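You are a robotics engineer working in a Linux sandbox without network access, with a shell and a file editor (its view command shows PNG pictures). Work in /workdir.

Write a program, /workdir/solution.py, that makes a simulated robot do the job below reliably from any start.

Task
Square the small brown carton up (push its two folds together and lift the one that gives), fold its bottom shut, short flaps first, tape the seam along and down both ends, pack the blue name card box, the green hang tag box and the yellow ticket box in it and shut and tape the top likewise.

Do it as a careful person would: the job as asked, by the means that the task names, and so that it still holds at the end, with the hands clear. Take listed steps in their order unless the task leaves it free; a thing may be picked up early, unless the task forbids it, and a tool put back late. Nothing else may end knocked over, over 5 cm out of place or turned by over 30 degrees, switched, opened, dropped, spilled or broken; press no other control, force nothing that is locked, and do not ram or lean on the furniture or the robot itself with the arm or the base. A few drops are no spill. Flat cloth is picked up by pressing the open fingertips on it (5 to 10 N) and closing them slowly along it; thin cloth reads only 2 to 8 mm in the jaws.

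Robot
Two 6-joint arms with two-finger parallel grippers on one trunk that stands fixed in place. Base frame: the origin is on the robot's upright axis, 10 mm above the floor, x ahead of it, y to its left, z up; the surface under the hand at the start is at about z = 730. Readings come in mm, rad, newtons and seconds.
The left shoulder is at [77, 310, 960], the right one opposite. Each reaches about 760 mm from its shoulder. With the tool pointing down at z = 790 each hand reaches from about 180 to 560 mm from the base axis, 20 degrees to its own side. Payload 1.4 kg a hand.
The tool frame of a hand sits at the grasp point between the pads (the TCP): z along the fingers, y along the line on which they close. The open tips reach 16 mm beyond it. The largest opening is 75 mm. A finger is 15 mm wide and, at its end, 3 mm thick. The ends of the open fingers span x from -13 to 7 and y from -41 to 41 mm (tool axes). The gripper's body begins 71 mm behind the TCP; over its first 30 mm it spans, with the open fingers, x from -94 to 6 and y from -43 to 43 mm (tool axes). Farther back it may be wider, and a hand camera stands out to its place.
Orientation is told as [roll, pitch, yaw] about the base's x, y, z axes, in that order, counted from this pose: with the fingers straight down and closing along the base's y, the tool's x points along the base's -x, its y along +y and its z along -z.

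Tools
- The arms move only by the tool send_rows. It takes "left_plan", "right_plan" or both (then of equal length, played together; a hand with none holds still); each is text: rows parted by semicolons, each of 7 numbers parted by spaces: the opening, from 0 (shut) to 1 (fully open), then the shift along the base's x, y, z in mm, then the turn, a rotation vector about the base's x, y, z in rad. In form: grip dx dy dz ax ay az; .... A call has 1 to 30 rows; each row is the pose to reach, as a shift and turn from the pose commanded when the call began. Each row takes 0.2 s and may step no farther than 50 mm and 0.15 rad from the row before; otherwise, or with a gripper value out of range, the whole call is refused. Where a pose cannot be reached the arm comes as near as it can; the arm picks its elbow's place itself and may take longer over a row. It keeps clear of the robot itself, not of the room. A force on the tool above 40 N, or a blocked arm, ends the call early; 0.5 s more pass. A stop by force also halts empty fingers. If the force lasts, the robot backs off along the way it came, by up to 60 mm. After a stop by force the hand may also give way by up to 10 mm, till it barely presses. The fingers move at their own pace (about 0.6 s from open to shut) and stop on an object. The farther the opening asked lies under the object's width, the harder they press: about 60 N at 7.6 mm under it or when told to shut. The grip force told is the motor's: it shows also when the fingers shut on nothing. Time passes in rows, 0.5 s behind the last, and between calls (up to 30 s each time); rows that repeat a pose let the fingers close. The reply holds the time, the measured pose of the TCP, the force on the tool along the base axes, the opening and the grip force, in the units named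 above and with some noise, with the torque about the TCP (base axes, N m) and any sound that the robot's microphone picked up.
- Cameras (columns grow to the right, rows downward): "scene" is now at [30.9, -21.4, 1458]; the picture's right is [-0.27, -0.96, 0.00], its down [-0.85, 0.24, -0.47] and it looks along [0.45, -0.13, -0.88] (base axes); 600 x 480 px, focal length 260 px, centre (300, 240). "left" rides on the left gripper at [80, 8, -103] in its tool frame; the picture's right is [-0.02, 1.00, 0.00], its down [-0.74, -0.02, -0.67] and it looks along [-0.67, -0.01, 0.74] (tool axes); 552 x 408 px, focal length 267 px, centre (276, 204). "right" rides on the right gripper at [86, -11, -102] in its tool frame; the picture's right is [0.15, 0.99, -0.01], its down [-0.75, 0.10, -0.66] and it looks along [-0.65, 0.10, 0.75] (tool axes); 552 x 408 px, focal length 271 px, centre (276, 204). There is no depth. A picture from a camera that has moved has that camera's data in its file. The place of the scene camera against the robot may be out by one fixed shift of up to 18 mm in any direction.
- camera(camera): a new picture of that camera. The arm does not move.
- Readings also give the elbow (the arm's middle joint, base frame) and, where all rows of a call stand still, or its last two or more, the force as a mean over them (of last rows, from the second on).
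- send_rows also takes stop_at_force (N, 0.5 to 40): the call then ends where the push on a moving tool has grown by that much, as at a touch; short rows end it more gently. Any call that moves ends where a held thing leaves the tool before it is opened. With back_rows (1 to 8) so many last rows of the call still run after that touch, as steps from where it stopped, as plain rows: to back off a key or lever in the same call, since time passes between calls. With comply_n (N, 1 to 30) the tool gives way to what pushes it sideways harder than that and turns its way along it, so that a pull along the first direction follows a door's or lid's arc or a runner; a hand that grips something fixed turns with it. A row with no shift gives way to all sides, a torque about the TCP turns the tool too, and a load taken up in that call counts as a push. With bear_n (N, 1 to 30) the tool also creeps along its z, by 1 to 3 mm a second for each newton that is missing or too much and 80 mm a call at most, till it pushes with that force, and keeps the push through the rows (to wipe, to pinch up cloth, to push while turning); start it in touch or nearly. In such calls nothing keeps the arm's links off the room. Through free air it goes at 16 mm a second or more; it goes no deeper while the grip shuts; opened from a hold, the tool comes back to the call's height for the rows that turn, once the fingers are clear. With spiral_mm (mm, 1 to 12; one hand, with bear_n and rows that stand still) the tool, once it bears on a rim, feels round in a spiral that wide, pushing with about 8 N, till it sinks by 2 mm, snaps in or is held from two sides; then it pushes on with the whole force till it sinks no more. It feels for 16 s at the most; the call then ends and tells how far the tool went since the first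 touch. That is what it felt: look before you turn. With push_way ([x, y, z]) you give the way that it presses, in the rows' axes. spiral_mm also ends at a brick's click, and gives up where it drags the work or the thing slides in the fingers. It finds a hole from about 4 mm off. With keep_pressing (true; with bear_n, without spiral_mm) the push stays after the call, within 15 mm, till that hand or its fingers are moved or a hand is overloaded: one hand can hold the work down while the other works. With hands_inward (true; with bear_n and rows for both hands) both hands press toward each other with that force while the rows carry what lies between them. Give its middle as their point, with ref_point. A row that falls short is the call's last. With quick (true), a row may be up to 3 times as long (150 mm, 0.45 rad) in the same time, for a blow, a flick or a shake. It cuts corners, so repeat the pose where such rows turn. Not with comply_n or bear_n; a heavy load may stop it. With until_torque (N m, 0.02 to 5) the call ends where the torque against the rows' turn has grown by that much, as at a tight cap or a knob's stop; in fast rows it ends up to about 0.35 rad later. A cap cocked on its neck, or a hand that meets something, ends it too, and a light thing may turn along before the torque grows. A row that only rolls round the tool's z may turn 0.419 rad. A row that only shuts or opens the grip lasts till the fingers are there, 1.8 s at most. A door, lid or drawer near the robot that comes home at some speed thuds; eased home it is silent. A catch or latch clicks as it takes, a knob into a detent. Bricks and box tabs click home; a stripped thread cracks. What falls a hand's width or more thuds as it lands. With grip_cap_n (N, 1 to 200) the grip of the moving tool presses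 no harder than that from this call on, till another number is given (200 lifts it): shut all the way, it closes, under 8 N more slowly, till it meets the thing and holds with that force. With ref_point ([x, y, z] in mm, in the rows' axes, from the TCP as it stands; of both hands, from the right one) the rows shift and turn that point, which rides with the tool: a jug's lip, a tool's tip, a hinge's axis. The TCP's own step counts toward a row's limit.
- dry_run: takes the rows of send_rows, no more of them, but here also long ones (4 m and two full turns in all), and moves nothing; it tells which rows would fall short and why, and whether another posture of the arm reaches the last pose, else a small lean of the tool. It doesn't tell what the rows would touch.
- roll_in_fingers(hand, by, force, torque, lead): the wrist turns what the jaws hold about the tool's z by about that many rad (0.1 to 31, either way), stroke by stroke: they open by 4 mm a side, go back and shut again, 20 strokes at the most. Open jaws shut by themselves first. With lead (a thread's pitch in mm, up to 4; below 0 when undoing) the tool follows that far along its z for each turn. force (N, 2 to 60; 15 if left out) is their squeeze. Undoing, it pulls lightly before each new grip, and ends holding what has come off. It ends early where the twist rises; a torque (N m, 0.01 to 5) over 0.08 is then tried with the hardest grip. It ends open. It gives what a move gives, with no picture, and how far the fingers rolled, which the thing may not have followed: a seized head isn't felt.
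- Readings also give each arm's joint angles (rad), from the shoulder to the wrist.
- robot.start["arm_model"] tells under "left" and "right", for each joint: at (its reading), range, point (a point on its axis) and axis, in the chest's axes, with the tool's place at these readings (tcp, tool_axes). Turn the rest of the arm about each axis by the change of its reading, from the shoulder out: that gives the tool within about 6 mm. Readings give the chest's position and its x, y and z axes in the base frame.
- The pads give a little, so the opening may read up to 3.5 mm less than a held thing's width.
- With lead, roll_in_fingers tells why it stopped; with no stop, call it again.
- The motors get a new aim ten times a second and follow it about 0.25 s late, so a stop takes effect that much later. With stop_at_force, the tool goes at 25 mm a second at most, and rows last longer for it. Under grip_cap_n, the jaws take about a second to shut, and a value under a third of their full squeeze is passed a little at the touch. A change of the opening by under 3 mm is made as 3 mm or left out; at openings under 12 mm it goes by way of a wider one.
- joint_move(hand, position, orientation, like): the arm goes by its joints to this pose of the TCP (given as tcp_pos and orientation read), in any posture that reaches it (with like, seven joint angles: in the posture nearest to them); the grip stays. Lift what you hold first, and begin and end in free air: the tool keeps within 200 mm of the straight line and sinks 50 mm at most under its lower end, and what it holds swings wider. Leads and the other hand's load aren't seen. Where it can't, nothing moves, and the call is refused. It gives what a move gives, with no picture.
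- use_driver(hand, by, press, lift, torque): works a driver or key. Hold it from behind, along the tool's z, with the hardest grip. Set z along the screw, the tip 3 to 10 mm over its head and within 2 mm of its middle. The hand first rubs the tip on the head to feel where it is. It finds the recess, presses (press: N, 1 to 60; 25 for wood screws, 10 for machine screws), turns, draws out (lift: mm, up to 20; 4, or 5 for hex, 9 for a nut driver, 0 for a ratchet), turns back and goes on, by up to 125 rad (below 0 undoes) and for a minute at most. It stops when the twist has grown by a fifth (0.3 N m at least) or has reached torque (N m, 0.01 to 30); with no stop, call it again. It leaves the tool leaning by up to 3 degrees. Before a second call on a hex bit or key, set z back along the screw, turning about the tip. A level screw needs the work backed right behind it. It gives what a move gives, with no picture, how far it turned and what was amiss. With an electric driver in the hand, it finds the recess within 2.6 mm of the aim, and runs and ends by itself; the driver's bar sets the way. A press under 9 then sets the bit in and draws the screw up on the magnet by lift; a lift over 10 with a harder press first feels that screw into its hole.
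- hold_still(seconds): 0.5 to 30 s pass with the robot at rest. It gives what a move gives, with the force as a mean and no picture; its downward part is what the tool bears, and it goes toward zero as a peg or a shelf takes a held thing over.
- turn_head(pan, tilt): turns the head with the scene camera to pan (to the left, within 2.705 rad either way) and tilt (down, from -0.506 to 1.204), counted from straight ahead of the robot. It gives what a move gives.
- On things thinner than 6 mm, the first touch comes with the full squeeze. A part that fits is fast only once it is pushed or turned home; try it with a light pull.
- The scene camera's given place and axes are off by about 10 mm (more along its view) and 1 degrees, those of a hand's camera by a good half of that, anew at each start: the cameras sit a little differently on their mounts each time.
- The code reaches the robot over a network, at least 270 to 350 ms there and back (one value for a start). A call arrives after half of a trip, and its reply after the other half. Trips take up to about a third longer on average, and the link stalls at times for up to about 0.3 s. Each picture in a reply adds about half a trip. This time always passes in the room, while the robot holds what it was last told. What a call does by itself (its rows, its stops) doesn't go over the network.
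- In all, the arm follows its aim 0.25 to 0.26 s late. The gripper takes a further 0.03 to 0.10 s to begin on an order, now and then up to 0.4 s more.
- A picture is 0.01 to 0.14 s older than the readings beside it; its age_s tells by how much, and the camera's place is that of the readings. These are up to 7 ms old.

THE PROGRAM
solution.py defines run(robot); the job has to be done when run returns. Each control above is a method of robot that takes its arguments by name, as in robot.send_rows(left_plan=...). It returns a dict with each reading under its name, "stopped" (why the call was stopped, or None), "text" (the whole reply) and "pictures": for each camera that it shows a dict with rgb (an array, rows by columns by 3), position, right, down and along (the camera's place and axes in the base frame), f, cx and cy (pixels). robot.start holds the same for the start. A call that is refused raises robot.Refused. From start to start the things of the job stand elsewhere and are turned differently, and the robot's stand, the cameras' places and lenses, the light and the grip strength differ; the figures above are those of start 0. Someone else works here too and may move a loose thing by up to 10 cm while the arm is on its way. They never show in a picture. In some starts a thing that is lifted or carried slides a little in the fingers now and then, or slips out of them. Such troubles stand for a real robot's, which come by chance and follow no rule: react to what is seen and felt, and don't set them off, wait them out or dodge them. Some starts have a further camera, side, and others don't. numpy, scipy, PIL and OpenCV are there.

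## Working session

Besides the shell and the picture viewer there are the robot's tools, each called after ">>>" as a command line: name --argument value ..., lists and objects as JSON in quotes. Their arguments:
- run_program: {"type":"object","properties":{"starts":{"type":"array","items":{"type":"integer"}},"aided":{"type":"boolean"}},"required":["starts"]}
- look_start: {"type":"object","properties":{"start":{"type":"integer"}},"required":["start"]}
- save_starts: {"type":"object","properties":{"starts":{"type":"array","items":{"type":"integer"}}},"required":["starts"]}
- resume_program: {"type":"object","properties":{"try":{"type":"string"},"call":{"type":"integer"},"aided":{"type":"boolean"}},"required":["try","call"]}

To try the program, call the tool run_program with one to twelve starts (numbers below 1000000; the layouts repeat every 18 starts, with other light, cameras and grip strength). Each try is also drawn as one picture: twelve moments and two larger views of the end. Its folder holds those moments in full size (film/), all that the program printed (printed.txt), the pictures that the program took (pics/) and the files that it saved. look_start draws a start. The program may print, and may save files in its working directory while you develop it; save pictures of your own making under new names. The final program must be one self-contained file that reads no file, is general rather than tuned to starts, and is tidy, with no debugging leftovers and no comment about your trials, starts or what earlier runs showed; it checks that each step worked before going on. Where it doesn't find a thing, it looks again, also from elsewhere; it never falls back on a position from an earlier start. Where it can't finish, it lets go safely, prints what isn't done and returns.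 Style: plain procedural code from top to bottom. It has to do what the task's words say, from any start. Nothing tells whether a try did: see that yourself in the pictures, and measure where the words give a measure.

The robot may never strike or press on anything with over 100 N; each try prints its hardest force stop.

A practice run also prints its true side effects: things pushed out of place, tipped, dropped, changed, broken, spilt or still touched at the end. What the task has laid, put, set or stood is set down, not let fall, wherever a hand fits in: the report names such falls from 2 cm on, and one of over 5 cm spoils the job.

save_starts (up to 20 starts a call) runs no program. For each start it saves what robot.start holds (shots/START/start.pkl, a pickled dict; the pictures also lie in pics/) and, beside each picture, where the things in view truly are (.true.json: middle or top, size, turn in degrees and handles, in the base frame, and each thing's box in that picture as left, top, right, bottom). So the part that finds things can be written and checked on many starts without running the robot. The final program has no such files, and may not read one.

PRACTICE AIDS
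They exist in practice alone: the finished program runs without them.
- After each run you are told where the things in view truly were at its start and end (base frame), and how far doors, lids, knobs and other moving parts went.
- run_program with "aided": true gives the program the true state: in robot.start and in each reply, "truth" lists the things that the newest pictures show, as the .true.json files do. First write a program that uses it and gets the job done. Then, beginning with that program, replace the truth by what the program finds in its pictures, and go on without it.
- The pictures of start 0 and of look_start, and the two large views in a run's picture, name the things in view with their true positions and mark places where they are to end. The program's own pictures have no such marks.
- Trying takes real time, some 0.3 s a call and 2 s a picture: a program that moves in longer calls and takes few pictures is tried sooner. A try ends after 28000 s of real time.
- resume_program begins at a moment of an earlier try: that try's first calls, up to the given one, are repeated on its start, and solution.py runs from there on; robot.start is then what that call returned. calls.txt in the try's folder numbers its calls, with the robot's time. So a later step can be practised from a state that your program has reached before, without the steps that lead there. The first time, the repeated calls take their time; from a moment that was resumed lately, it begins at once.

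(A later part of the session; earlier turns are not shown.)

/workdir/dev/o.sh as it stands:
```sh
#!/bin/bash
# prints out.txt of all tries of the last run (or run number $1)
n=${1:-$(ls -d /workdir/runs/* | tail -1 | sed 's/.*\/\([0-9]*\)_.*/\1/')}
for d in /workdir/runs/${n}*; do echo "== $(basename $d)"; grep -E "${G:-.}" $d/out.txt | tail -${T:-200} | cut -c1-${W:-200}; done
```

>>> run_program --starts '[54,55,56,57,58,59,60,61,62]' --aided true

```text
start 54: the program ran to its end; ended at 632 s after 264 calls; force stops 0; side effects: small carton back bottom is still touched; order gun is still touched; picture: runs/079_start54/film.png
truly, at the start (base frame, mm): small brown carton middle [400.0, -184.0, 732.0], turned -114.0 degrees; blue name card box middle [371.0, 41.0, 749.0], turned -133.0 degrees; small brown carton inside top [364.0, -168.0, 804.0], turned -114.0 degrees; green hang tag box middle [456.0, 264.0, 749.0], turned -3.0 degrees; yellow ticket box middle [503.0, 59.0, 749.0], turned 29.0 degrees; small brown carton left wall middle [416.0, -147.0, 738.0], turned to 2.0 degrees (shut 90.0, open 0.0); small brown carton front bottom flap middle [326.0, -151.0, 732.0], turned to 0.0 degrees (shut 90.0, open 0.0); small brown carton left bottom flap middle [345.0, -116.0, 738.0], turned to 0.0 degrees (shut 90.0, open 0.0); small brown carton back wall middle [345.0, -312.0, 741.0], turned to 178.0 degrees (shut 90.0, open 0.0); small brown carton front top flap middle [475.0, -216.0, 732.0], turned to 0.0 degrees (shut 90.0, open 0.0); small brown carton left top flap middle [487.0, -178.0, 738.0], turned to 0.0 degrees (shut 90.0, open 0.0); small brown carton back bottom flap middle [270.0, -280.0, 741.0], turned to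 0.0 degrees (shut 90.0, open 0.0); small brown carton back top flap middle [419.0, -345.0, 741.0], turned to 0.0 degrees (shut 90.0, open 0.0); leaflet middle [718.0, -192.0, 863.0], turned -102.0 degrees; red tape gun middle [551.0, -559.0, 759.0], turned -6.0 degrees
truly, at the end (base frame, mm): blue name card box middle [329.0, 320.0, 749.0], turned 6.0 degrees; small brown carton inside top [442.0, 5.0, 886.0], turned -2.0 degrees; green hang tag box middle [456.0, 264.0, 749.0], turned -3.0 degrees; yellow ticket box middle [584.0, 343.0, 749.0], turned 6.0 degrees; small brown carton left bottom flap middle [368.0, 7.0, 888.0], turned to 90.2 degrees (shut 90.0, open 0.0); small brown carton front bottom flap middle [440.0, -31.0, 892.0], turned to 90.3 degrees (shut 90.0, open 0.0); small brown carton back bottom flap middle [449.0, 41.0, 892.0], turned to 90.3 degrees (shut 90.0, open 0.0); red tape gun middle [477.0, 4.0, 1056.0], turned 1.0 degrees; small brown carton left wall middle [333.0, 10.0, 847.0], turned to 87.6 degrees (shut 90.0, open 0.0); small brown carton back wall middle [450.0, 77.0, 847.0], turned to 92.4 degrees (shut 90.0, open 0.0); small brown carton left top flap middle [333.0, 10.0, 769.0], turned to 0.0 degrees (shut 90.0, open 0.0); leaflet middle [718.0, -192.0, 863.0], turned -102.0 degrees
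truly, parts that move: small brown carton left wall turns from 90 (shut) to 0 (open) degrees: 2 at the start, 2 to 135 on the way, 87.6 at the end; small brown carton front bottom flap turns from 90 (shut) to 0 (open) degrees: 0 at the start, -1.5 to 90.3 on the way, 90.3 at the end; small brown carton left bottom flap turns from 90 (shut) to 0 (open) degrees: 0 at the start, 0 to 158.8 on the way, 90.2 at the end; small brown carton back wall turns from 90 (shut) to 0 (open) degrees: 178 at the start, 45 to 178 on the way, 92.4 at the end; small brown carton front top flap turns from 90 (shut) to 0 (open) degrees: 0 at the start, -1.9 to 3.3 on the way, 0.7 at the end; small brown carton left top flap turns from 90 (shut) to 0 (open) degrees: 0 at the start, 0 to 0 on the way, 0 at the end; small brown carton back bottom flap turns from 90 (shut) to 0 (open) degrees: 0 at the start, -4.4 to 90.4 on the way, 90.3 at the end; small brown carton back top flap turns from 90 (shut) to 0 (open) degrees: 0 at the start, -1.4 to 4.4 on the way, 0.7 at the end

start 55: the program ran to its end; ended at 149 s after 64 calls; force stops 0; side effects: none; picture: runs/079_start55/film.png
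truly, at the start (base frame, mm): blue name card box middle [674.0, 186.0, 747.0], turned -142.0 degrees; small brown carton inside top [379.0, -122.0, 805.0], turned -74.0 degrees; green hang tag box middle [417.0, 88.0, 747.0], turned -115.0 degrees; yellow ticket box middle [682.0, 11.0, 747.0], turned 146.0 degrees; small brown carton left bottom flap middle [331.0, -94.0, 740.0], turned to 0.0 degrees (shut 90.0, open 0.0); small brown carton front bottom flap middle [339.0, -134.0, 733.0], turned to 0.0 degrees (shut 90.0, open 0.0); small brown carton back bottom flap middle [378.0, -268.0, 742.0], turned to 0.0 degrees (shut 90.0, open 0.0); small brown carton left wall middle [405.0, -72.0, 740.0], turned to 2.0 degrees (shut 90.0, open 0.0); small brown carton back wall middle [456.0, -245.0, 742.0], turned to 178.0 degrees (shut 90.0, open 0.0); small brown carton left top flap middle [480.0, -50.0, 740.0], turned to 0.0 degrees (shut 90.0, open 0.0); small brown carton front top flap middle [495.0, -87.0, 733.0], turned to 0.0 degrees (shut 90.0, open 0.0); small brown carton back top flap middle [534.0, -222.0, 742.0], turned to 0.0 degrees (shut 90.0, open 0.0); pink sample pad middle [356.0, 848.0, 747.0], turned -87.0 degrees; purple sample pad middle [441.0, 852.0, 747.0], turned -87.0 degrees; pad rest middle [483.0, 854.0, 738.0], turned -87.0 degrees; green sample pad middle [525.0, 856.0, 747.0], turned -87.0 degrees
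truly, at the end (base frame, mm): small brown carton middle [417.0, -110.0, 733.0], turned -74.0 degrees; blue name card box middle [629.0, 232.0, 760.0], turned -144.0 degrees; small brown carton inside top [379.0, -122.0, 805.0], turned -74.0 degrees; green hang tag box middle [417.0, 88.0, 747.0], turned -115.0 degrees; yellow ticket box middle [682.0, 11.0, 747.0], turned 146.0 degrees; small brown carton left wall middle [405.0, -72.0, 740.0], turned to 2.0 degrees (shut 90.0, open 0.0); small brown carton left top flap middle [480.0, -50.0, 740.0], turned to 0.0 degrees (shut 90.0, open 0.0); small brown carton left bottom flap middle [331.0, -94.0, 740.0], turned to 0.0 degrees (shut 90.0, open 0.0); small brown carton front top flap middle [495.0, -87.0, 733.0], turned to 0.0 degrees (shut 90.0, open 0.0); small brown carton front bottom flap middle [339.0, -134.0, 733.0], turned to 0.0 degrees (shut 90.0, open 0.0); small brown carton back bottom flap middle [378.0, -268.0, 742.0], turned to 0.0 degrees (shut 90.0, open 0.0); small brown carton back wall middle [456.0, -245.0, 742.0], turned to 178.0 degrees (shut 90.0, open 0.0); small brown carton back top flap middle [534.0, -222.0, 742.0], turned to 0.0 degrees (shut 90.0, open 0.0)
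truly, parts that move: small brown carton left bottom flap turns from 90 (shut) to 0 (open) degrees: 0 at the start, 0 to 0 on the way, 0 at the end; small brown carton front bottom flap turns from 90 (shut) to 0 (open) degrees: 0 at the start, 0 to 0 on the way, 0 at the end; small brown carton back bottom flap turns from 90 (shut) to 0 (open) degrees: 0 at the start, 0 to 0 on the way, 0 at the end; small brown carton left wall turns from 90 (shut) to 0 (open) degrees: 2 at the start, 2 to 2 on the way, 2 at the end; small brown carton back wall turns from 90 (shut) to 0 (open) degrees: 178 at the start, 178 to 178 on the way, 178 at the end; small brown carton left top flap turns from 90 (shut) to 0 (open) degrees: 0 at the start, 0 to 0 on the way, 0 at the end; small brown carton front top flap turns from 90 (shut) to 0 (open) degrees: 0 at the start, 0 to 0 on the way, 0 at the end; small brown carton back top flap turns from 90 (shut) to 0 (open) degrees: 0 at the start, 0 to 0 on the way, 0 at the end

start 56: the program ran to its end; ended at 1532 s after 625 calls; force stops 0; side effects: none; picture: runs/079_start56/film.png
truly, at the start (base frame, mm): small brown carton middle [357.0, -120.0, 735.0], turned -75.0 degrees; blue name card box middle [359.0, 54.0, 750.0], turned -6.0 degrees; small brown carton inside top [319.0, -131.0, 807.0], turned -75.0 degrees; green hang tag box middle [301.0, 190.0, 750.0], turned 82.0 degrees; yellow ticket box middle [467.0, 122.0, 750.0], turned 165.0 degrees; small brown carton back wall middle [394.0, -255.0, 744.0], turned to 178.0 degrees (shut 90.0, open 0.0); small brown carton back top flap middle [473.0, -234.0, 744.0], turned to 0.0 degrees (shut 90.0, open 0.0); small brown carton left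 wall middle [347.0, -82.0, 742.0], turned to 2.0 degrees (shut 90.0, open 0.0); small brown carton front top flap middle [436.0, -99.0, 735.0], turned to 0.0 degrees (shut 90.0, open 0.0); small brown carton back bottom flap middle [316.0, -277.0, 744.0], turned to 0.0 degrees (shut 90.0, open 0.0); small brown carton front bottom flap middle [279.0, -142.0, 735.0], turned to 0.0 degrees (shut 90.0, open 0.0); small brown carton left top flap middle [421.0, -61.0, 742.0], turned to 0.0 degrees (shut 90.0, open 0.0); small brown carton left bottom flap middle [272.0, -102.0, 742.0], turned to 0.0 degrees (shut 90.0, open 0.0); leaflet middle [680.0, -180.0, 866.0], turned -84.0 degrees; red tape gun middle [486.0, -526.0, 763.0], turned -41.0 degrees
truly, at the end (base frame, mm): small brown carton middle [424.0, 174.0, 781.0], turned -6.0 degrees; red tape gun middle [483.0, -523.0, 763.0], turned -41.0 degrees; small brown carton front top flap middle [420.0, 138.0, 827.0], turned to 90.2 degrees (shut 90.0, open 0.0); small brown carton left top flap middle [342.0, 112.0, 823.0], turned to 90.3 degrees (shut 90.0, open 0.0)
truly, parts that move: small brown carton back wall turns from 90 (shut) to 0 (open) degrees: 178 at the start, 45 to 178 on the way, 91.7 at the end; small brown carton back top flap turns from 90 (shut) to 0 (open) degrees: 0 at the start, -2.3 to 90.4 on the way, 90.4 at the end; small brown carton left wall turns from 90 (shut) to 0 (open) degrees: 2 at the start, 2 to 135 on the way, 88.3 at the end; small brown carton front top flap turns from 90 (shut) to 0 (open) degrees: 0 at the start, -2.2 to 90.3 on the way, 90.2 at the end; small brown carton back bottom flap turns from 90 (shut) to 0 (open) degrees: 0 at the start, -5 to 90.4 on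 the way, 90.2 at the end; small brown carton front bottom flap turns from 90 (shut) to 0 (open) degrees: 0 at the start, -5.8 to 90.4 on the way, 90.2 at the end; small brown carton left top flap turns from 90 (shut) to 0 (open) degrees: 0 at the start, -2.1 to 155.8 on the way, 90.3 at the end; small brown carton left bottom flap turns from 90 (shut) to 0 (open) degrees: 0 at the start, 0 to 159.3 on the way, 89.7 at the end

start 57: the program ran to its end; ended at 887 s after 358 calls; force stops 0; side effects: none; picture: runs/079_start57/film.png
truly, at the start (base frame, mm): small brown carton middle [438.0, -60.0, 740.0], turned 18.0 degrees; blue name card box middle [524.0, 152.0, 756.0], turned 93.0 degrees; small brown carton inside top [450.0, -98.0, 812.0], turned 18.0 degrees; green hang tag box middle [353.0, 124.0, 756.0], turned 104.0 degrees; yellow ticket box middle [678.0, 163.0, 756.0], turned -123.0 degrees; small brown carton left wall middle [400.0, -73.0, 747.0], turned to 2.0 degrees (shut 90.0, open 0.0); small brown carton front top flap middle [413.0, 17.0, 740.0], turned to 0.0 degrees (shut 90.0, open 0.0); small brown carton left top flap middle [376.0, 1.0, 747.0], turned to 0.0 degrees (shut 90.0, open 0.0); small brown carton left bottom flap middle [424.0, -146.0, 747.0], turned to 0.0 degrees (shut 90.0, open 0.0); small brown carton front bottom flap middle [463.0, -138.0, 740.0], turned to 0.0 degrees (shut 90.0, open 0.0); small brown carton back top flap middle [546.0, 60.0, 749.0], turned to 0.0 degrees (shut 90.0, open 0.0); small brown carton back wall middle [571.0, -17.0, 749.0], turned to 178.0 degrees (shut 90.0, open 0.0); small brown carton back bottom flap middle [596.0, -95.0, 749.0], turned to 0.0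 degrees (shut 90.0, open 0.0)
truly, at the end (base frame, mm): small brown carton middle [582.0, -20.0, 852.0], turned 111.0 degrees; blue name card box middle [521.0, 262.0, 756.0], turned 176.0 degrees; green hang tag box middle [376.0, 276.0, 756.0], turned 177.0 degrees; yellow ticket box middle [678.0, 163.0, 756.0], turned -123.0 degrees; red tape gun middle [551.0, -473.0, 767.0], turned -81.0 degrees
truly, parts that move: small brown carton left wall turns from 90 (shut) to 0 (open) degrees: 2 at the start, 2 to 135 on the way, 87.5 at the end; small brown carton front top flap turns from 90 (shut) to 0 (open) degrees: 0 at the start, -2.2 to 3.8 on the way, 1.4 at the end; small brown carton left top flap turns from 90 (shut) to 0 (open) degrees: 0 at the start, -0.1 to 0.4 on the way, 0.1 at the end; small brown carton left bottom flap turns from 90 (shut) to 0 (open) degrees: 0 at the start, 0 to 157.7 on the way, 90 at the end; small brown carton front bottom flap turns from 90 (shut) to 0 (open) degrees: 0 at the start, -5.3 to 90.3 on the way, 90.2 at the end; small brown carton back top flap turns from 90 (shut) to 0 (open) degrees: 0 at the start, -1.6 to 4 on the way, 0.3 at the end; small brown carton back wall turns from 90 (shut) to 0 (open) degrees: 178 at the start, 45 to 178 on the way, 92.5 at the end; small brown carton back bottom flap turns from 90 (shut) to 0 (open) degrees: 0 at the start, -4.6 to 90.4 on the way, 90.3 at the end

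start 58: the program ran to its end; ended at 1122 s after 445 calls; force stops 0; side effects: small carton left top is still touched; small carton front top is still touched; picture: runs/079_start58/film.png
truly, at the start (base frame, mm): small brown carton middle [332.0, -135.0, 739.0], turned -93.0 degrees; blue name card box middle [216.0, 116.0, 753.0], turned -56.0 degrees; small brown carton inside top [293.0, -133.0, 810.0], turned -93.0 degrees; green hang tag box middle [467.0, 128.0, 753.0], turned -155.0 degrees; yellow ticket box middle [349.0, 198.0, 753.0], turned 151.0 degrees; small brown carton left wall middle [334.0, -95.0, 745.0], turned to 2.0 degrees (shut 90.0, open 0.0); small brown carton left bottom flap middle [257.0, -91.0, 745.0], turned to 0.0 degrees (shut 90.0, open 0.0); small brown carton front bottom flap middle [251.0, -131.0, 739.0], turned to 0.0 degrees (shut 90.0, open 0.0); small brown carton left top flap middle [412.0, -100.0, 745.0], turned to 0.0 degrees (shut 90.0, open 0.0); small brown carton front top flap middle [413.0, -140.0, 739.0], turned to 0.0 degrees (shut 90.0, open 0.0); small brown carton back wall middle [324.0, -275.0, 747.0], turned to 178.0 degrees (shut 90.0, open 0.0); small brown carton back bottom flap middle [243.0, -270.0, 747.0], turned to 0.0 degrees (shut 90.0, open 0.0); small brown carton back top flap middle [405.0, -280.0, 747.0], turned to 0.0 degrees (shut 90.0, open 0.0); leaflet middle [698.0, -227.0, 870.0], turned -92.0 degrees
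truly, at the end (base frame, mm): small brown carton middle [477.0, 8.0, 784.0], turned -99.0 degrees; blue name card box middle [446.0, 13.0, 760.0], turned -99.0 degrees; yellow ticket box middle [348.0, 272.0, 753.0], turned 175.0 degrees; small brown carton front top flap middle [478.0, 8.0, 866.0], turned to -2.0 degrees (shut 90.0, open 0.0); small brown carton left top flap middle [419.0, 91.0, 831.0], turned to 82.5 degrees (shut 90.0, open 0.0); small brown carton left wall middle [423.0, 126.0, 784.0], turned to 87.3 degrees (shut 90.0, open 0.0); small brown carton left bottom flap middle [419.0, 91.0, 742.0], turned to 89.8 degrees (shut 90.0, open 0.0); small brown carton back top flap middle [333.0, 24.0, 866.0], turned to -1.4 degrees (shut 90.0, open 0.0); small brown carton back wall middle [334.0, 24.0, 784.0], turned to 92.7 degrees (shut 90.0, open 0.0); small brown carton right top flap middle [389.0, -94.0, 862.0], turned to 1.3 degrees (shut 90.0, open 0.0); small brown carton right bottom flap middle [392.0, -59.0, 742.0], turned to 89.8 degrees (shut 90.0, open 0.0); small brown carton right wall middle [389.0, -95.0, 784.0], turned to 87.3 degrees (shut 90.0, open 0.0); red tape gun middle [324.0, -552.0, 766.0], turned 18.0 degrees; leaflet middle [698.0, -227.0, 870.0], turned -92.0 degrees
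truly, parts that move: small brown carton left wall turns from 90 (shut) to 0 (open) degrees: 2 at the start, 2 to 135 on the way, 87.3 at the end; small brown carton left bottom flap turns from 90 (shut) to 0 (open) degrees: 0 at the start, 0 to 159.4 on the way, 89.8 at the end; small brown carton front bottom flap turns from 90 (shut) to 0 (open) degrees: 0 at the start, -2.6 to 90.3 on the way, 90.2 at the end; small brown carton left top flap turns from 90 (shut) to 0 (open) degrees: 0 at the start, -4.6 to 82.6 on the way, 82.5 at the end; small brown carton front top flap turns from 90 (shut) to 0 (open) degrees: 0 at the start, -2.4 to 3.2 on the way, -2 at the end; small brown carton back wall turns from 90 (shut) to 0 (open) degrees: 178 at the start, 45 to 178 on the way, 92.7 at the end; small brown carton back bottom flap turns from 90 (shut) to 0 (open) degrees: 0 at the start, -2.4 to 90.4 on the way, 90.2 at the end; small brown carton back top flap turns from 90 (shut) to 0 (open) degrees: 0 at the start, -2.2 to 3.6 on the way, -1.4 at the end

start 59: the program ran to its end; ended at 721 s after 272 calls; force stops 0; side effects: small carton back bottom is still touched; small carton front bottom is still touched; picture: runs/079_start59/film.png
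truly, at the start (base frame, mm): small brown carton middle [422.0, -135.0, 738.0], turned -49.0 degrees; blue name card box middle [534.0, 209.0, 753.0], turned 8.0 degrees; small brown carton inside top [392.0, -161.0, 810.0], turned -49.0 degrees; green hang tag box middle [350.0, 74.0, 753.0], turned -4.0 degrees; yellow ticket box middle [378.0, 202.0, 753.0], turned 178.0 degrees; small brown carton left bottom flap middle [337.0, -155.0, 744.0], turned to 0.0 degrees (shut 90.0, open 0.0); small brown carton left wall middle [396.0, -105.0, 744.0], turned to 2.0 degrees (shut 90.0, open 0.0); small brown carton front bottom flap middle [360.0, -188.0, 738.0], turned to 0.0 degrees (shut 90.0, open 0.0); small brown carton left top flap middle [454.0, -54.0, 744.0], turned to 0.0 degrees (shut 90.0, open 0.0); small brown carton front top flap middle [483.0, -82.0, 738.0], turned to 0.0 degrees (shut 90.0, open 0.0); small brown carton back bottom flap middle [451.0, -294.0, 747.0], turned to 0.0 degrees (shut 90.0, open 0.0); small brown carton back wall middle [513.0, -241.0, 747.0], turned to 178.0 degrees (shut 90.0, open 0.0); small brown carton back top flap middle [575.0, -188.0, 747.0], turned to 0.0 degrees (shut 90.0, open 0.0)
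truly, at the end (base frame, mm): small brown carton middle [430.0, -51.0, 853.0], turned -5.0 degrees; blue name card box middle [531.0, 236.0, 753.0], turned -7.0 degrees; green hang tag box middle [313.0, 369.0, 753.0], turned 16.0 degrees; yellow ticket box middle [372.0, 261.0, 753.0], turned 174.0 degrees; small brown carton left bottom flap middle [363.0, 26.0, 895.0], turned to 89.4 degrees (shut 90.0, open 0.0); small brown carton back bottom flap middle [445.0, 57.0, 906.0], turned to 78.2 degrees (shut 90.0, open 0.0); small brown carton front bottom flap middle [433.0, -16.0, 905.0], turned to 79.2 degrees (shut 90.0, open 0.0); small brown carton left wall middle [328.0, 30.0, 853.0], turned to 87.5 degrees (shut 90.0, open 0.0); small brown carton back wall middle [448.0, 92.0, 853.0], turned to 92.5 degrees (shut 90.0, open 0.0); small brown carton right bottom flap middle [515.0, 16.0, 895.0], turned to 89.4 degrees (shut 90.0, open 0.0); small brown carton left top flap middle [328.0, 30.0, 775.0], turned to 0.0 degrees (shut 90.0, open 0.0); small brown carton right wall middle [551.0, 12.0, 853.0], turned to 87.5 degrees (shut 90.0, open 0.0); red tape gun middle [585.0, -244.0, 765.0], turned -81.0 degrees; leaflet middle [810.0, -71.0, 869.0], turned -83.0 degrees
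truly, parts that move: small brown carton left bottom flap turns from 90 (shut) to 0 (open) degrees: 0 at the start, 0 to 159.7 on the way, 89.4 at the end; small brown carton left wall turns from 90 (shut) to 0 (open) degrees: 2 at the start, 2 to 135 on the way, 87.5 at the end; small brown carton front bottom flap turns from 90 (shut) to 0 (open) degrees: 0 at the start, -3.5 to 90.3 on the way, 79.2 at the end; small brown carton left top flap turns from 90 (shut) to 0 (open) degrees: 0 at the start, 0 to 0 on the way, 0 at the end; small brown carton front top flap turns from 90 (shut) to 0 (open) degrees: 0 at the start, -2.2 to 10.7 on the way, 1.8 at the end; small brown carton back bottom flap turns from 90 (shut) to 0 (open) degrees: 0 at the start, -4.1 to 90.3 on the way, 78.2 at the end; small brown carton back wall turns from 90 (shut) to 0 (open) degrees: 178 at the start, 45 to 178 on the way, 92.5 at the end; small brown carton back top flap turns from 90 (shut) to 0 (open) degrees: 0 at the start, -0.6 to 2.9 on the way, -0 at the end

start 60: the program ran to its end; ended at 1218 s after 498 calls; force stops 0; side effects: none; picture: runs/079_start60/film.png
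truly, at the start (base frame, mm): small brown carton middle [353.0, -149.0, 744.0], turned -83.0 degrees; blue name card box middle [452.0, 46.0, 760.0], turned -81.0 degrees; small brown carton inside top [314.0, -153.0, 816.0], turned -83.0 degrees; green hang tag box middle [290.0, 114.0, 760.0], turned 148.0 degrees; yellow ticket box middle [610.0, 116.0, 760.0], turned 1.0 degrees; small brown carton left wall middle [348.0, -109.0, 750.0], turned to 2.0 degrees (shut 90.0, open 0.0); small brown carton left top flap middle [425.0, -99.0, 750.0], turned to 0.0 degrees (shut 90.0, open 0.0); small brown carton front top flap middle [434.0, -138.0, 744.0], turned to 0.0 degrees (shut 90.0, open 0.0); small brown carton left bottom flap middle [271.0, -118.0, 750.0], turned to 0.0 degrees (shut 90.0, open 0.0); small brown carton front bottom flap middle [272.0, -159.0, 744.0], turned to 0.0 degrees (shut 90.0, open 0.0); small brown carton back wall middle [371.0, -287.0, 753.0], turned to 178.0 degrees (shut 90.0, open 0.0); small brown carton back top flap middle [451.0, -277.0, 753.0], turned to 0.0 degrees (shut 90.0, open 0.0); small brown carton back bottom flap middle [290.0, -298.0, 753.0], turned to 0.0 degrees (shut 90.0, open 0.0); leaflet middle [712.0, -190.0, 875.0], turned -84.0 degrees
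truly, at the end (base frame, mm): small brown carton middle [493.0, 18.0, 790.0], turned -91.0 degrees; blue name card box middle [461.0, 23.0, 767.0], turned -91.0 degrees; yellow ticket box middle [580.0, 299.0, 760.0], turned 0.0 degrees; small brown carton left top flap middle [424.0, 129.0, 867.0], turned to 1.0 degrees (shut 90.0, open 0.0); small brown carton left wall middle [424.0, 129.0, 790.0], turned to 88.3 degrees (shut 90.0, open 0.0); small brown carton left bottom flap middle [424.0, 94.0, 748.0], turned to 89.9 degrees (shut 90.0, open 0.0); small brown carton front top flap middle [493.0, 18.0, 871.0], turned to -1.0 degrees (shut 90.0, open 0.0); red tape gun middle [346.0, -602.0, 771.0], turned 71.0 degrees; small brown carton back top flap middle [348.0, 17.0, 871.0], turned to -1.5 degrees (shut 90.0, open 0.0); small brown carton back wall middle [349.0, 17.0, 790.0], turned to 91.7 degrees (shut 90.0, open 0.0); small brown carton right bottom flap middle [418.0, -58.0, 748.0], turned to 89.9 degrees (shut 90.0, open 0.0); binding post pack middle [766.0, 666.0, 770.0], turned -38.0 degrees; small brown carton right top flap middle [418.0, -94.0, 867.0], turned to 1.0 degrees (shut 90.0, open 0.0); small brown carton right wall middle [418.0, -94.0, 790.0], turned to 88.3 degrees (shut 90.0, open 0.0)
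truly, parts that move: small brown carton left wall turns from 90 (shut) to 0 (open) degrees: 2 at the start, 2 to 135 on the way, 88.3 at the end; small brown carton left top flap turns from 90 (shut) to 0 (open) degrees: 0 at the start, -1.9 to 5.3 on the way, 1 at the end; small brown carton front top flap turns from 90 (shut) to 0 (open) degrees: 0 at the start, -2 to 8.3 on the way, -1 at the end; small brown carton left bottom flap turns from 90 (shut) to 0 (open) degrees: 0 at the start, 0 to 156.9 on the way, 89.9 at the end; small brown carton front bottom flap turns from 90 (shut) to 0 (open) degrees: 0 at the start, -1.2 to 90.3 on the way, 90.2 at the end; small brown carton back wall turns from 90 (shut) to 0 (open) degrees: 178 at the start, 45 to 178 on the way, 91.7 at the end; small brown carton back top flap turns from 90 (shut) to 0 (open) degrees: 0 at the start, -2.1 to 3.4 on the way, -1.5 at the end; small brown carton back bottom flap turns from 90 (shut) to 0 (open) degrees: 0 at the start, -0.6 to 90.4 on the way, 90.2 at the end

start 61: the program ran to its end; ended at 682 s after 283 calls; force stops 0; side effects: small carton back bottom is still touched; small carton front bottom is still touched; order gun is still touched; picture: runs/079_start61/film.png
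truly, at the start (base frame, mm): small brown carton middle [532.0, -206.0, 751.0], turned -102.0 degrees; blue name card box middle [475.0, 6.0, 766.0], turned 175.0 degrees; small brown carton inside top [493.0, -198.0, 823.0], turned -102.0 degrees; green hang tag box middle [491.0, 162.0, 766.0], turned -11.0 degrees; yellow ticket box middle [642.0, 138.0, 766.0], turned -136.0 degrees; small brown carton front bottom flap middle [452.0, -189.0, 751.0], turned to 0.0 degrees (shut 90.0, open 0.0); small brown carton back bottom flap middle [424.0, -327.0, 760.0], turned to 0.0 degrees (shut 90.0, open 0.0); small brown carton left bottom flap middle [464.0, -151.0, 758.0], turned to 0.0 degrees (shut 90.0, open 0.0); small brown carton back wall middle [504.0, -343.0, 760.0], turned to 178.0 degrees (shut 90.0, open 0.0); small brown carton left wall middle [540.0, -166.0, 758.0], turned to 2.0 degrees (shut 90.0, open 0.0); small brown carton front top flap middle [612.0, -222.0, 751.0], turned to 0.0 degrees (shut 90.0, open 0.0); small brown carton left top flap middle [616.0, -182.0, 758.0], turned to 0.0 degrees (shut 90.0, open 0.0); small brown carton back top flap middle [584.0, -359.0, 760.0], turned to 0.0 degrees (shut 90.0, open 0.0)
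truly, at the end (base frame, mm): small brown carton middle [417.0, -34.0, 866.0], turned -6.0 degrees; blue name card box middle [404.0, 355.0, 766.0], turned -173.0 degrees; small brown carton inside top [425.0, 37.0, 906.0], turned -6.0 degrees; green hang tag box middle [498.0, 248.0, 766.0], turned -8.0 degrees; yellow ticket box middle [615.0, 239.0, 766.0], turned -135.0 degrees; small brown carton left bottom flap middle [352.0, 44.0, 907.0], turned to 90.7 degrees (shut 90.0, open 0.0); small brown carton front bottom flap middle [421.0, 1.0, 911.0], turned to 90.4 degrees (shut 90.0, open 0.0); small brown carton back bottom flap middle [435.0, 73.0, 912.0], turned to 90.3 degrees (shut 90.0, open 0.0); red tape gun middle [463.0, 31.0, 1075.0], turned -3.0 degrees; small brown carton left wall middle [317.0, 49.0, 866.0], turned to 87.2 degrees (shut 90.0, open 0.0); small brown carton back wall middle [439.0, 108.0, 866.0], turned to 92.8 degrees (shut 90.0, open 0.0); small brown carton left top flap middle [317.0, 49.0, 789.0], turned to 0.0 degrees (shut 90.0, open 0.0); small brown carton right wall middle [539.0, 25.0, 866.0], turned to 87.2 degrees (shut 90.0, open 0.0)
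truly, parts that move: small brown carton front bottom flap turns from 90 (shut) to 0 (open) degrees: 0 at the start, -3.9 to 90.4 on the way, 90.4 at the end; small brown carton back bottom flap turns from 90 (shut) to 0 (open) degrees: 0 at the start, -4 to 90.4 on the way, 90.3 at the end; small brown carton left bottom flap turns from 90 (shut) to 0 (open) degrees: 0 at the start, 0 to 155.4 on the way, 90.7 at the end; small brown carton back wall turns from 90 (shut) to 0 (open) degrees: 178 at the start, 45 to 178 on the way, 92.8 at the end; small brown carton left wall turns from 90 (shut) to 0 (open) degrees: 2 at the start, 2 to 135 on the way, 87.2 at the end; small brown carton front top flap turns from 90 (shut) to 0 (open) degrees: 0 at the start, -2.9 to 3.2 on the way, 0.8 at the end; small brown carton left top flap turns from 90 (shut) to 0 (open) degrees: 0 at the start, 0 to 0 on the way, 0 at the end; small brown carton back top flap turns from 90 (shut) to 0 (open) degrees: 0 at the start, -0.9 to 5.3 on the way, 0.9 at the end

start 62: the program ran to its end; ended at 225 s after 87 calls; force stops 0; side effects: small carton back is still touched; small carton right is still touched; small carton right top is still touched; picture: runs/079_start62/film.png
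truly, at the start (base frame, mm): small brown carton middle [371.0, -106.0, 740.0], turned -82.0 degrees; blue name card box middle [249.0, 232.0, 756.0], turned -115.0 degrees; small brown carton inside top [332.0, -112.0, 811.0], turned -82.0 degrees; green hang tag box middle [436.0, 98.0, 756.0], turned 95.0 degrees; yellow ticket box middle [438.0, 277.0, 756.0], turned 11.0 degrees; small brown carton left bottom flap middle [288.0, -77.0, 746.0], turned to 0.0 degrees (shut 90.0, open 0.0); small brown carton front bottom flap middle [290.0, -118.0, 740.0], turned to 0.0 degrees (shut 90.0, open 0.0); small brown carton left wall middle [365.0, -66.0, 746.0], turned to 2.0 degrees (shut 90.0, open 0.0); small brown carton back bottom flap middle [310.0, -256.0, 749.0], turned to 0.0 degrees (shut 90.0, open 0.0); small brown carton left top flap middle [442.0, -55.0, 746.0], turned to 0.0 degrees (shut 90.0, open 0.0); small brown carton back wall middle [391.0, -244.0, 749.0], turned to 178.0 degrees (shut 90.0, open 0.0); small brown carton front top flap middle [451.0, -94.0, 740.0], turned to 0.0 degrees (shut 90.0, open 0.0); small brown carton back top flap middle [471.0, -233.0, 749.0], turned to 0.0 degrees (shut 90.0, open 0.0); leaflet middle [681.0, -78.0, 871.0], turned -79.0 degrees
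truly, at the end (base frame, mm): blue name card box middle [249.0, 232.0, 756.0], turned -115.0 degrees; small brown carton inside top [330.0, -410.0, 876.0], turned 176.0 degrees; green hang tag box middle [578.0, 207.0, 756.0], turned 170.0 degrees; yellow ticket box middle [438.0, 277.0, 756.0], turned 11.0 degrees; small brown carton right wall middle [246.0, -483.0, 1038.0], turned to 2.0 degrees (shut 90.0, open 0.0); small brown carton back wall middle [265.0, -480.0, 1002.0], turned to 178.0 degrees (shut 90.0, open 0.0); small brown carton right bottom flap middle [194.0, -430.0, 1016.0], turned to -0.0 degrees (shut 90.0, open 0.0); small brown carton back bottom flap middle [210.0, -424.0, 979.0], turned to 0.0 degrees (shut 90.0, open 0.0); small brown carton back top flap middle [319.0, -536.0, 1025.0], turned to -0.0 degrees (shut 90.0, open 0.0); small brown carton front bottom flap middle [256.0, -433.0, 847.0], turned to 1.4 degrees (shut 90.0, open 0.0); small brown carton left wall middle [329.0, -486.0, 834.0], turned to 2.0 degrees (shut 90.0, open 0.0); small brown carton left bottom flap middle [278.0, -432.0, 813.0], turned to -1.4 degrees (shut 90.0, open 0.0); small brown carton left top flap middle [381.0, -539.0, 856.0], turned to -0.2 degrees (shut 90.0, open 0.0); red tape gun middle [468.0, -506.0, 767.0], turned 16.0 degrees
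truly, parts that move: small brown carton left bottom flap turns from 90 (shut) to 0 (open) degrees: 0 at the start, -1.4 to 0 on the way, -1.4 at the end; small brown carton front bottom flap turns from 90 (shut) to 0 (open) degrees: 0 at the start, 0 to 1.4 on the way, 1.4 at the end; small brown carton left wall turns from 90 (shut) to 0 (open) degrees: 2 at the start, 2 to 2 on the way, 2 at the end; small brown carton back bottom flap turns from 90 (shut) to 0 (open) degrees: 0 at the start, 0 to 0 on the way, 0 at the end; small brown carton left top flap turns from 90 (shut) to 0 (open) degrees: 0 at the start, -0.2 to 0 on the way, -0.2 at the end; small brown carton back wall turns from 90 (shut) to 0 (open) degrees: 178 at the start, 178 to 178 on the way, 178 at the end; small brown carton front top flap turns from 90 (shut) to 0 (open) degrees: 0 at the start, 0 to 0.6 on the way, 0.4 at the end; small brown carton back top flap turns from 90 (shut) to 0 (open) degrees: 0 at the start, 0 to 0 on the way, -0 at the end
```

```bash
cd /workdir; G="STEP|FAILED|DONE" T=2 dev/o.sh
```

```text
== 079_start54
STEP 7 taping the bottom call 178 t 478.3 cpu 19
FAILED 261 Failed('the left arm is held up on its way') travel:464<park:472<tape_seam:1998<shut_and_tape:2015<steps:2205<main:2290<run:2215
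== 079_start55
STEP 1 making room call 38 t 84.0 cpu 7
FAILED 61 Failed('the blue name card box is not found') search:1113<look_round:1120<clear_boxes:1275<make_room:1335<steps:2205<main:2290<run:2215
== 079_start56
STEP 15 putting the tape gun back call 607 t 1484.3 cpu 47
DONE call 625 t 1531.8
== 079_start57
STEP 8 turning the carton over call 342 t 829.1 cpu 28
FAILED 355 Failed('the carton is not as it should be') locate_carton:1148<tip_on_end:1531<bring_carton:1544<turn_over:2119<steps:2205<main:2290<run:2215
== 079_start58
STEP 11 packing the yellow ticket box call 432 t 1103.8 cpu 39
FAILED 442 Failed('the left arm is held up on its way') travel:464<drag_box:1203<move_box:1255<pack_box:2050<pack:2076<steps:2205<main:2290<run:2215
== 079_start59
STEP 7 taping the bottom call 222 t 604.9 cpu 23
FAILED 269 Failed('the right arm is held up on its way') travel:464<tape_far_end:1961<tape_seam:1995<shut_and_tape:2015<steps:2205<main:2290<run:2215
== 079_start60
STEP 11 packing the yellow ticket box call 373 t 958.3 cpu 29
FAILED 495 Failed('the yellow ticket box does not get into the carton') pack:2078<steps:2205<main:2290<run:2215
== 079_start61
STEP 7 taping the bottom call 189 t 524.3 cpu 20
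FAILED 280 Failed('the left arm is held up on its way') travel:464<park:472<tape_seam:1998<shut_and_tape:2015<steps:2205<main:2290<run:2215
== 079_start62
STEP 3 squaring the carton up call 63 t 157.8 cpu 11
FAILED 84 Failed('the carton is not as it should be') locate_carton:1148<square_up:1422<steps:2205<main:2290<run:2215
```

```bash
cd /workdir && cat src/i_tape.py src/k_places.py
```

```text
# ---------------------------------------------------------------- handling the tape gun

GUN_WEIGHT, GUN_MIDDLE = 4.5, np.array([15.0, -8, 0])
GUN_BALLS = np.array([*([x, -17, 0, 16] for x in range(-140, -20, 25)), [100, -35, 0, 32], [135, -45, 0, 28],
                      *(np.r_[ROLL + 27 * heading(k * np.pi / 3), 32] for k in range(6))])
# Grips on the handle: how far along it, the fingers' tilt toward the roll, and the camera's side.
TAPING_GRIP = (-52, 12, 1)
CARRYING_GRIPS = [(-72, tilt, -1) for tilt in (10, 22, 34, 44)] + [TAPING_GRIP]


def gun_grasp(values, grip):
    (place, R), (along, tilt, side) = gun_lying(values), grip
    return aim(place + R @ [along, HANDLE.middle[1], -2],
               tool_axes(np.sin(tilt * DEG) * R[:, 0] - np.cos(tilt * DEG) * Z, side * R[:, 0]), 60, point=-6 * X)


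def gun_in_hand(grip):
    """The roller's place and the gun's axes in the tool's frame."""
    grasp, (place, R) = gun_grasp(NONE, grip), gun_lying(NONE)
    return Record(grip=grip, roller=grasp.point + (place + ROLLER - grasp.place) @ grasp.R, axes=grasp.R.T @ R)


def grip_margin(values, grip):
    grasp = gun_grasp(values, grip)
    return reach_margin("right", [grasp, changed(grasp, 70 * Z)]) / DEG


def holds_gun():
    return 15 < S.now["right_width"] < 28 and len(S.arm["right"].carried) > 0


def pick_gun(grip):
    """Lifts the gun and tells whether the hand has it."""
    travel(right=changed(gun_grasp(S.gun, grip), 70 * Z))
    if not still_there("tape gun"):
        return False
    grasp = gun_grasp(S.gun, grip)
    move(10, right=changed(grasp, 45 * Z))
    settle("right", within=2)
    move(10, right=grasp)
    settle("right", within=2)
    move(options=dict(grip_cap_n=200), right=[changed(grasp, opening=0)] * 5)
    del S.things["tape gun"]
    place, R = gun_lying(S.gun)
    take_up("right", GUN_WEIGHT, place + R @ GUN_MIDDLE, place + GUN_BALLS[:, :3] @ R.T, GUN_BALLS[:, 3])
    S.held, S.gun_moved = gun_in_hand(grip), True
    move(12, right=changed(grasp, 70 * Z, opening=0))
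    if not holds_gun():
        drop_grip("right")
    return holds_gun()


def put_gun(values):
    """Lays the gun down, and tells whether it stayed in the hand till then."""
    put = changed(gun_grasp(values, S.held.grip), opening=0)
    travel(22, right=changed(put, 60 * Z))
    settle("right", within=3)
    held = holds_gun() and (move(8, right=put) or holds_gun())
    let_go("right")
    put = S.arm["right"].goal
    move(12, right=[put] + [changed(put, up * Z, opening=60) for up in (0, 0, 0, 70)])
    keep_gun(values)
    return held


def ready_place():
    """A place and turn, near the gun's own, in which it can be taken for taping."""
    solids = obstacles("tape gun") + [floor_area(S.folding.place, S.folding.yaw, -300, 300, -140, 140)]
    grip = max(CARRYING_GRIPS, key=lambda grip: min(10, grip_margin(S.gun, grip)))

    def score(values):
        place, R = gun_lying(values)
        shape = np.c_[place + GUN_BALLS[:, :3] @ R.T, GUN_BALLS[:, 3]]
        room = [grip_margin(values, TAPING_GRIP) - 14, grip_margin(values, grip) - 12, gap_to(shape, solids) - 30,
                inland(shape[2:]).min() - 35]
        return 10 * np.minimum(room, 0).sum() - np.linalg.norm((values - S.gun) * [1, 1, 120])

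    return best_by_trial(score, [250, -700, -2.6], [600, -330, 1.8])


def shift_gun(values):
    grip = max(CARRYING_GRIPS, key=lambda grip: min(10, grip_margin(S.gun, grip), grip_margin(values, grip)))
    return pick_gun(grip) and put_gun(values)


def take_gun():
    """Takes the gun for taping; where it lies the wrong way for that, it is first turned on the table."""
    for attempt in range(7):
        look_over("tape gun")
        S.gun_home = S.gun_home if S.gun_moved else S.gun
        if grip_margin(S.gun, TAPING_GRIP) < 5:
            shift_gun(ready_place())
        elif pick_gun(TAPING_GRIP):
            return
    raise Failed("the tape gun cannot be picked up")


def put_gun_back():
    for attempt in range(5):
        look_over("tape gun")
        if np.linalg.norm((S.gun - S.gun_home)[:2]) < 18 and abs(wrap(S.gun[2] - S.gun_home[2])) < 9 * DEG:
            return park(*HANDS)
        shift_gun(S.gun_home)
    raise Failed("the tape gun is not back in its place")


def roller_at(place, way, pitch, push=NONE):
    """The gun's roller at this place, the handle leading along the way and raised by pitch."""
    x = -np.cos(pitch * DEG) * way - np.sin(pitch * DEG) * Z
    z = cross(Z, way)
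    return aim(place, np.column_stack([x, cross(z, x), z]) @ S.held.axes.T, 0, push, S.held.roller)


# ---------------------------------------------------------------- taping

# The roller's track is measured from the seam's middle: along the top, round the stepped edge and down the end wall.
EDGE_RADIUS = 6.5
TRACK_RADIUS = EDGE_RADIUS + ROLLER_RADIUS
TOP_END = LENGTH / 2 + BOARD - EDGE_RADIUS
END = TOP_END + np.pi / 2 * TRACK_RADIUS - EDGE_RADIUS  # END + d lies d below the top
ROLLING_FORCE = 6.5
ROLLER_GIVE = 0.8  # mm for each N by which the pressed roller reads deeper than it is
SEAM_HEIGHT = 165, 98  # over the table, with the bottom up and with the top up


def on_track(track, force=0.0, gap=0.0, steeper=0):
    top, way = S.seam.top, S.seam.way
    angle = np.clip((abs(track) - TOP_END) / TRACK_RADIUS, 0, np.pi / 2)
    out = np.cos(angle) * Z + np.sign(track) * np.sin(angle) * way
    core = top + np.clip(track, -TOP_END, TOP_END) * way - max(EDGE_RADIUS, abs(track) - END) * Z
    pitch = np.interp(track, [-END - 30, -END, -45, TOP_END, END + 30, END + 57], [83, 72, 70, 38, 38, 43])
    return roller_at(core + (TRACK_RADIUS + gap - ROLLER_GIVE * force) * out, way, pitch + steeper, -force * out)


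def roll(*tracks, force=ROLLING_FORCE, gap=0.0):
    """Gives what was heard on the way: tape rips off the roll as it is laid, and snaps where a strip ends."""
    S.heard = ""
    for track in tracks:
        move(6, right=on_track(track, force, gap))
        settle("right", within=2.5, rounds=2)
    if not holds_gun():
        raise Failed("the tape gun has slipped out of the hand")
    return S.heard


def press_on(track):
    """Sets the roller on the carton and gives what was heard. The touch tells where the face is."""
    heard = roll(track, force=0, gap=5)
    for force in (2, ROLLING_FORCE):
        heard += roll(track, force=force)
        goal = S.arm["right"].goal
        S.seam.top = S.seam.top + goal.push * ((where("right", goal.point) - goal.place) @ goal.push) / force ** 2
    return heard


def hop(start, end):
    """Pressing, the soft arm would shoot over an edge. So the roller goes round it free."""
    S.heard = ""
    tracks = np.linspace(start, end, 2 + int(abs(end - start) / 8))[1:]
    move(6, right=[on_track(start)] + [on_track(track, gap=8) for track in tracks])
    return S.heard


def land(start, end):
    """Takes the strip round an edge, and tells whether it goes on there unbroken."""
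    heard = hop(start, end) + press_on(end)
    for more in (0, 3, 6, 9):
        if "rip" not in heard:
            heard += roll(end + more, force=ROLLING_FORCE + 1)
    return "rip" in heard and "snap" not in heard


def roller_depth():
    return S.seam.top[2] - where("right", S.held.roller)[2]


def up_far_end(force):
    """Begins a strip halfway down the far end, and creeps up till it is heard to lie to the edge. Gives the track there."""
    heard, begun, rips = press_on(-END - 54), None, 0
    for track in -END - np.arange(50, 9, -3.5):
        heard += roll(track, force=force)
        if "snap" in heard or "rip" in heard and begun is None:
            begun, rips = roller_depth(), 0
        rips += heard.split("snap")[-1].count("rip")
        if "rip" in heard and roller_depth() < 35 and (rips > 2 or begun - roller_depth() > 15):
            break
        heard = ""
    return track


def creep(tracks):
    """Rolls on till more tape is heard to be laid, and gives the track there."""
    return next((track for track in tracks if "rip" in roll(track)), tracks[-1])


def steadying(gun_goals):
    """The left fingertips on the taped seam, clear of the right arm as it goes through its goals."""
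    right_arm = np.vstack([laden_at("right", goal) for goal in gun_goals])
    solids = obstacles("carton")

    def goal(v):
        return aim(S.seam.top + v[0] * S.seam.way, chain("left", [-0.5, 0, np.pi / 2, *v[1:]])[1], 20)

    def score(v):
        goals = [goal(v), changed(goal(v), 40 * Z)]
        shape = np.vstack([shape_at("left", g)[:-2] for g in goals])
        return min(gap_between(shape, right_arm), gap_to(shape[:28], solids), 4 * reach_margin("left", goals) / DEG,
                   -800 * goals[0].R[2, 2] - 740)

    return goal(best_by_trial(score, [-40, 0.6, -0.9, -2], [10, 2, 0.9, 2]))


def cut_tape(track):
    """Tilts the gun till its blade meets the wall."""
    S.heard = ""
    for steeper in range(6, 31, 4):
        move(6, right=on_track(track, 6, 0.45 * max(0, steeper - 8), steeper))
        if "snap" in S.heard:
            move(8, right=[changed(S.arm["right"].goal, push=NONE), on_track(track, gap=25, steeper=steeper)])
            return
    raise Failed("the tape is not cut")


def tape_far_end():
    travel(22, right=on_track(-TOP_END - 5, gap=35, steeper=-6))
    roll(-END, -END - 54, force=0, gap=10)
    for force in ROLLING_FORCE + np.array([0, 0.8, 1.5]):
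        if land(up_far_end(force), -90):
            return
        hop(-90, -END - 54)
    raise Failed("the tape does not stick on the far end")


def tape_top(*tracks):
    for force in ROLLING_FORCE + np.array([0, 1.5, 3]):
        heard = roll(*tracks[1:], force=force)
        if "rip" in heard and "snap" not in heard:
            return
        hop(tracks[-1], tracks[0])
        press_on(tracks[0])
    raise Failed("the tape does not stick on the seam")


def tape_near_end():
    for attempt in range(3):
        if land(creep(np.arange(87, 108, 3.5)), END + 29):
            roll(END + 34)
            return cut_tape(creep(END + np.arange(39, 58, 3.5)))
        hop(END + 29, 70)
        press_on(70)
        roll(86)
    raise Failed("the tape does not stick on the near end")


def tape_seam():
    """Rolls the gun up the far end, along the seam and down the near end, while the left hand holds the flaps."""
    holding, way = changed(S.arm["left"].goal, push=NONE), -heading(wrap(S.carton.yaw, np.pi))
    S.seam = Record(top=S.carton.place + (S.table + SEAM_HEIGHT[upper_end()] - 1) * Z, way=way)
    tape_far_end()
    tape_top(-90, -62, -41)
    move(12, left=[holding, changed(holding, 20 * Z + 10 * way), changed(holding, 35 * Z + 20 * way + 150 * cross(way, Z))])
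    park("left")
    tape_top(-41, -10, 20, 50, 72)
    steady = steadying([on_track(track) for track in np.linspace(72, END + 57, 4)])
    travel(left=changed(steady, 40 * Z))
    settle("left", within=3)
    move(6, left=[steady, changed(steady, push=-HOLDING_FORCE * Z)])
    roll(82)
    tape_near_end()
    move(15, right=on_track(END - 8, gap=50, steeper=20))
    move(12, left=[steady, changed(steady, 60 * Z)])
    park("left")
    keep_carton(carton_with(S.carton, taped=(*S.carton.taped, upper_end()), shear=np.pi / 2))


def shut_and_tape():
    take_gun()
    hold_long_flaps()
    tape_seam()
    put_gun(S.gun)
    locate_carton([S.carton])

# ---------------------------------------------------------------- choosing where to work

USUAL_TAPING = np.array([435, 45, -4 * DEG, 0])


def choose_taping_place(height):
    """Where the carton stands end on, so that the gun gets round it and the left hand onto its flaps."""
    S.held = gun_in_hand(TAPING_GRIP)
    trunk, leaflet = obstacles(*S.things), S.things["leaflet"]

    def score(values):
        place, yaw, swivel = np.r_[values[:2], 0], values[2], values[3]
        S.seam = Record(top=place + (S.table + height) * Z, way=-heading(yaw))
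        track = [on_track(t, gap=8) for t in (-END - 52, -END - 30, -END, END + 30)] + [on_track(END + 57, steeper=6)]
        gun = [np.c_[g.place + (GUN_BALLS[:, :3] - ROLLER) @ (g.R @ S.held.axes).T, GUN_BALLS[:, 3]] for g in track]
        right_arm = [shape_at("right", goal) for goal in track]
        holding = strained("left", fork(S.seam.top, yaw, swivel, 38, HOLDING_FORCE))
        left_arm = shape_at("left", holding)
        reaching = np.vstack(gun + [shape[:-8] for shape in right_arm])
        folding = [reach_margin(hand, [pressing(S.seam.top + 70 * Z - 80 * inward, inward)])
                   for hand in HANDS for inward in [heading(yaw - SIDE[hand] * np.pi / 2)]]
        tipping = max(tipping_margin(Record(place=place, yaw=yaw), first) for first in (30, 45)) if height > 100 else 1
        room = np.array([min(folding) / DEG + 3, tipping / DEG + 9,
                         reach_margin("right", track) / DEG, reach_margin("left", [holding]) / DEG,
                         gap_to(reaching, trunk), gap_to(left_arm[:-8], trunk), gap_to(reaching, leaflet) / 2,
                         gap_between(left_arm, np.vstack(right_arm[:3])) - 22, 30 - swivel / DEG / 2,
                         inland(rim(floor_area(place, yaw, -114, 114, -20, 20))).min() / 2 + 6])
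        return -np.linalg.norm(np.minimum(room - 15, 0)) - np.linalg.norm((values - USUAL_TAPING) * [0.03, 0.03, 8, 6])

    x, y, yaw, swivel = best_by_trial(score, [390, -120, -0.55, 0], [490, 110, 0.1, 0.6])
    return Record(place=np.array([x, y, 0]), yaw=yaw, swivel=swivel)
```

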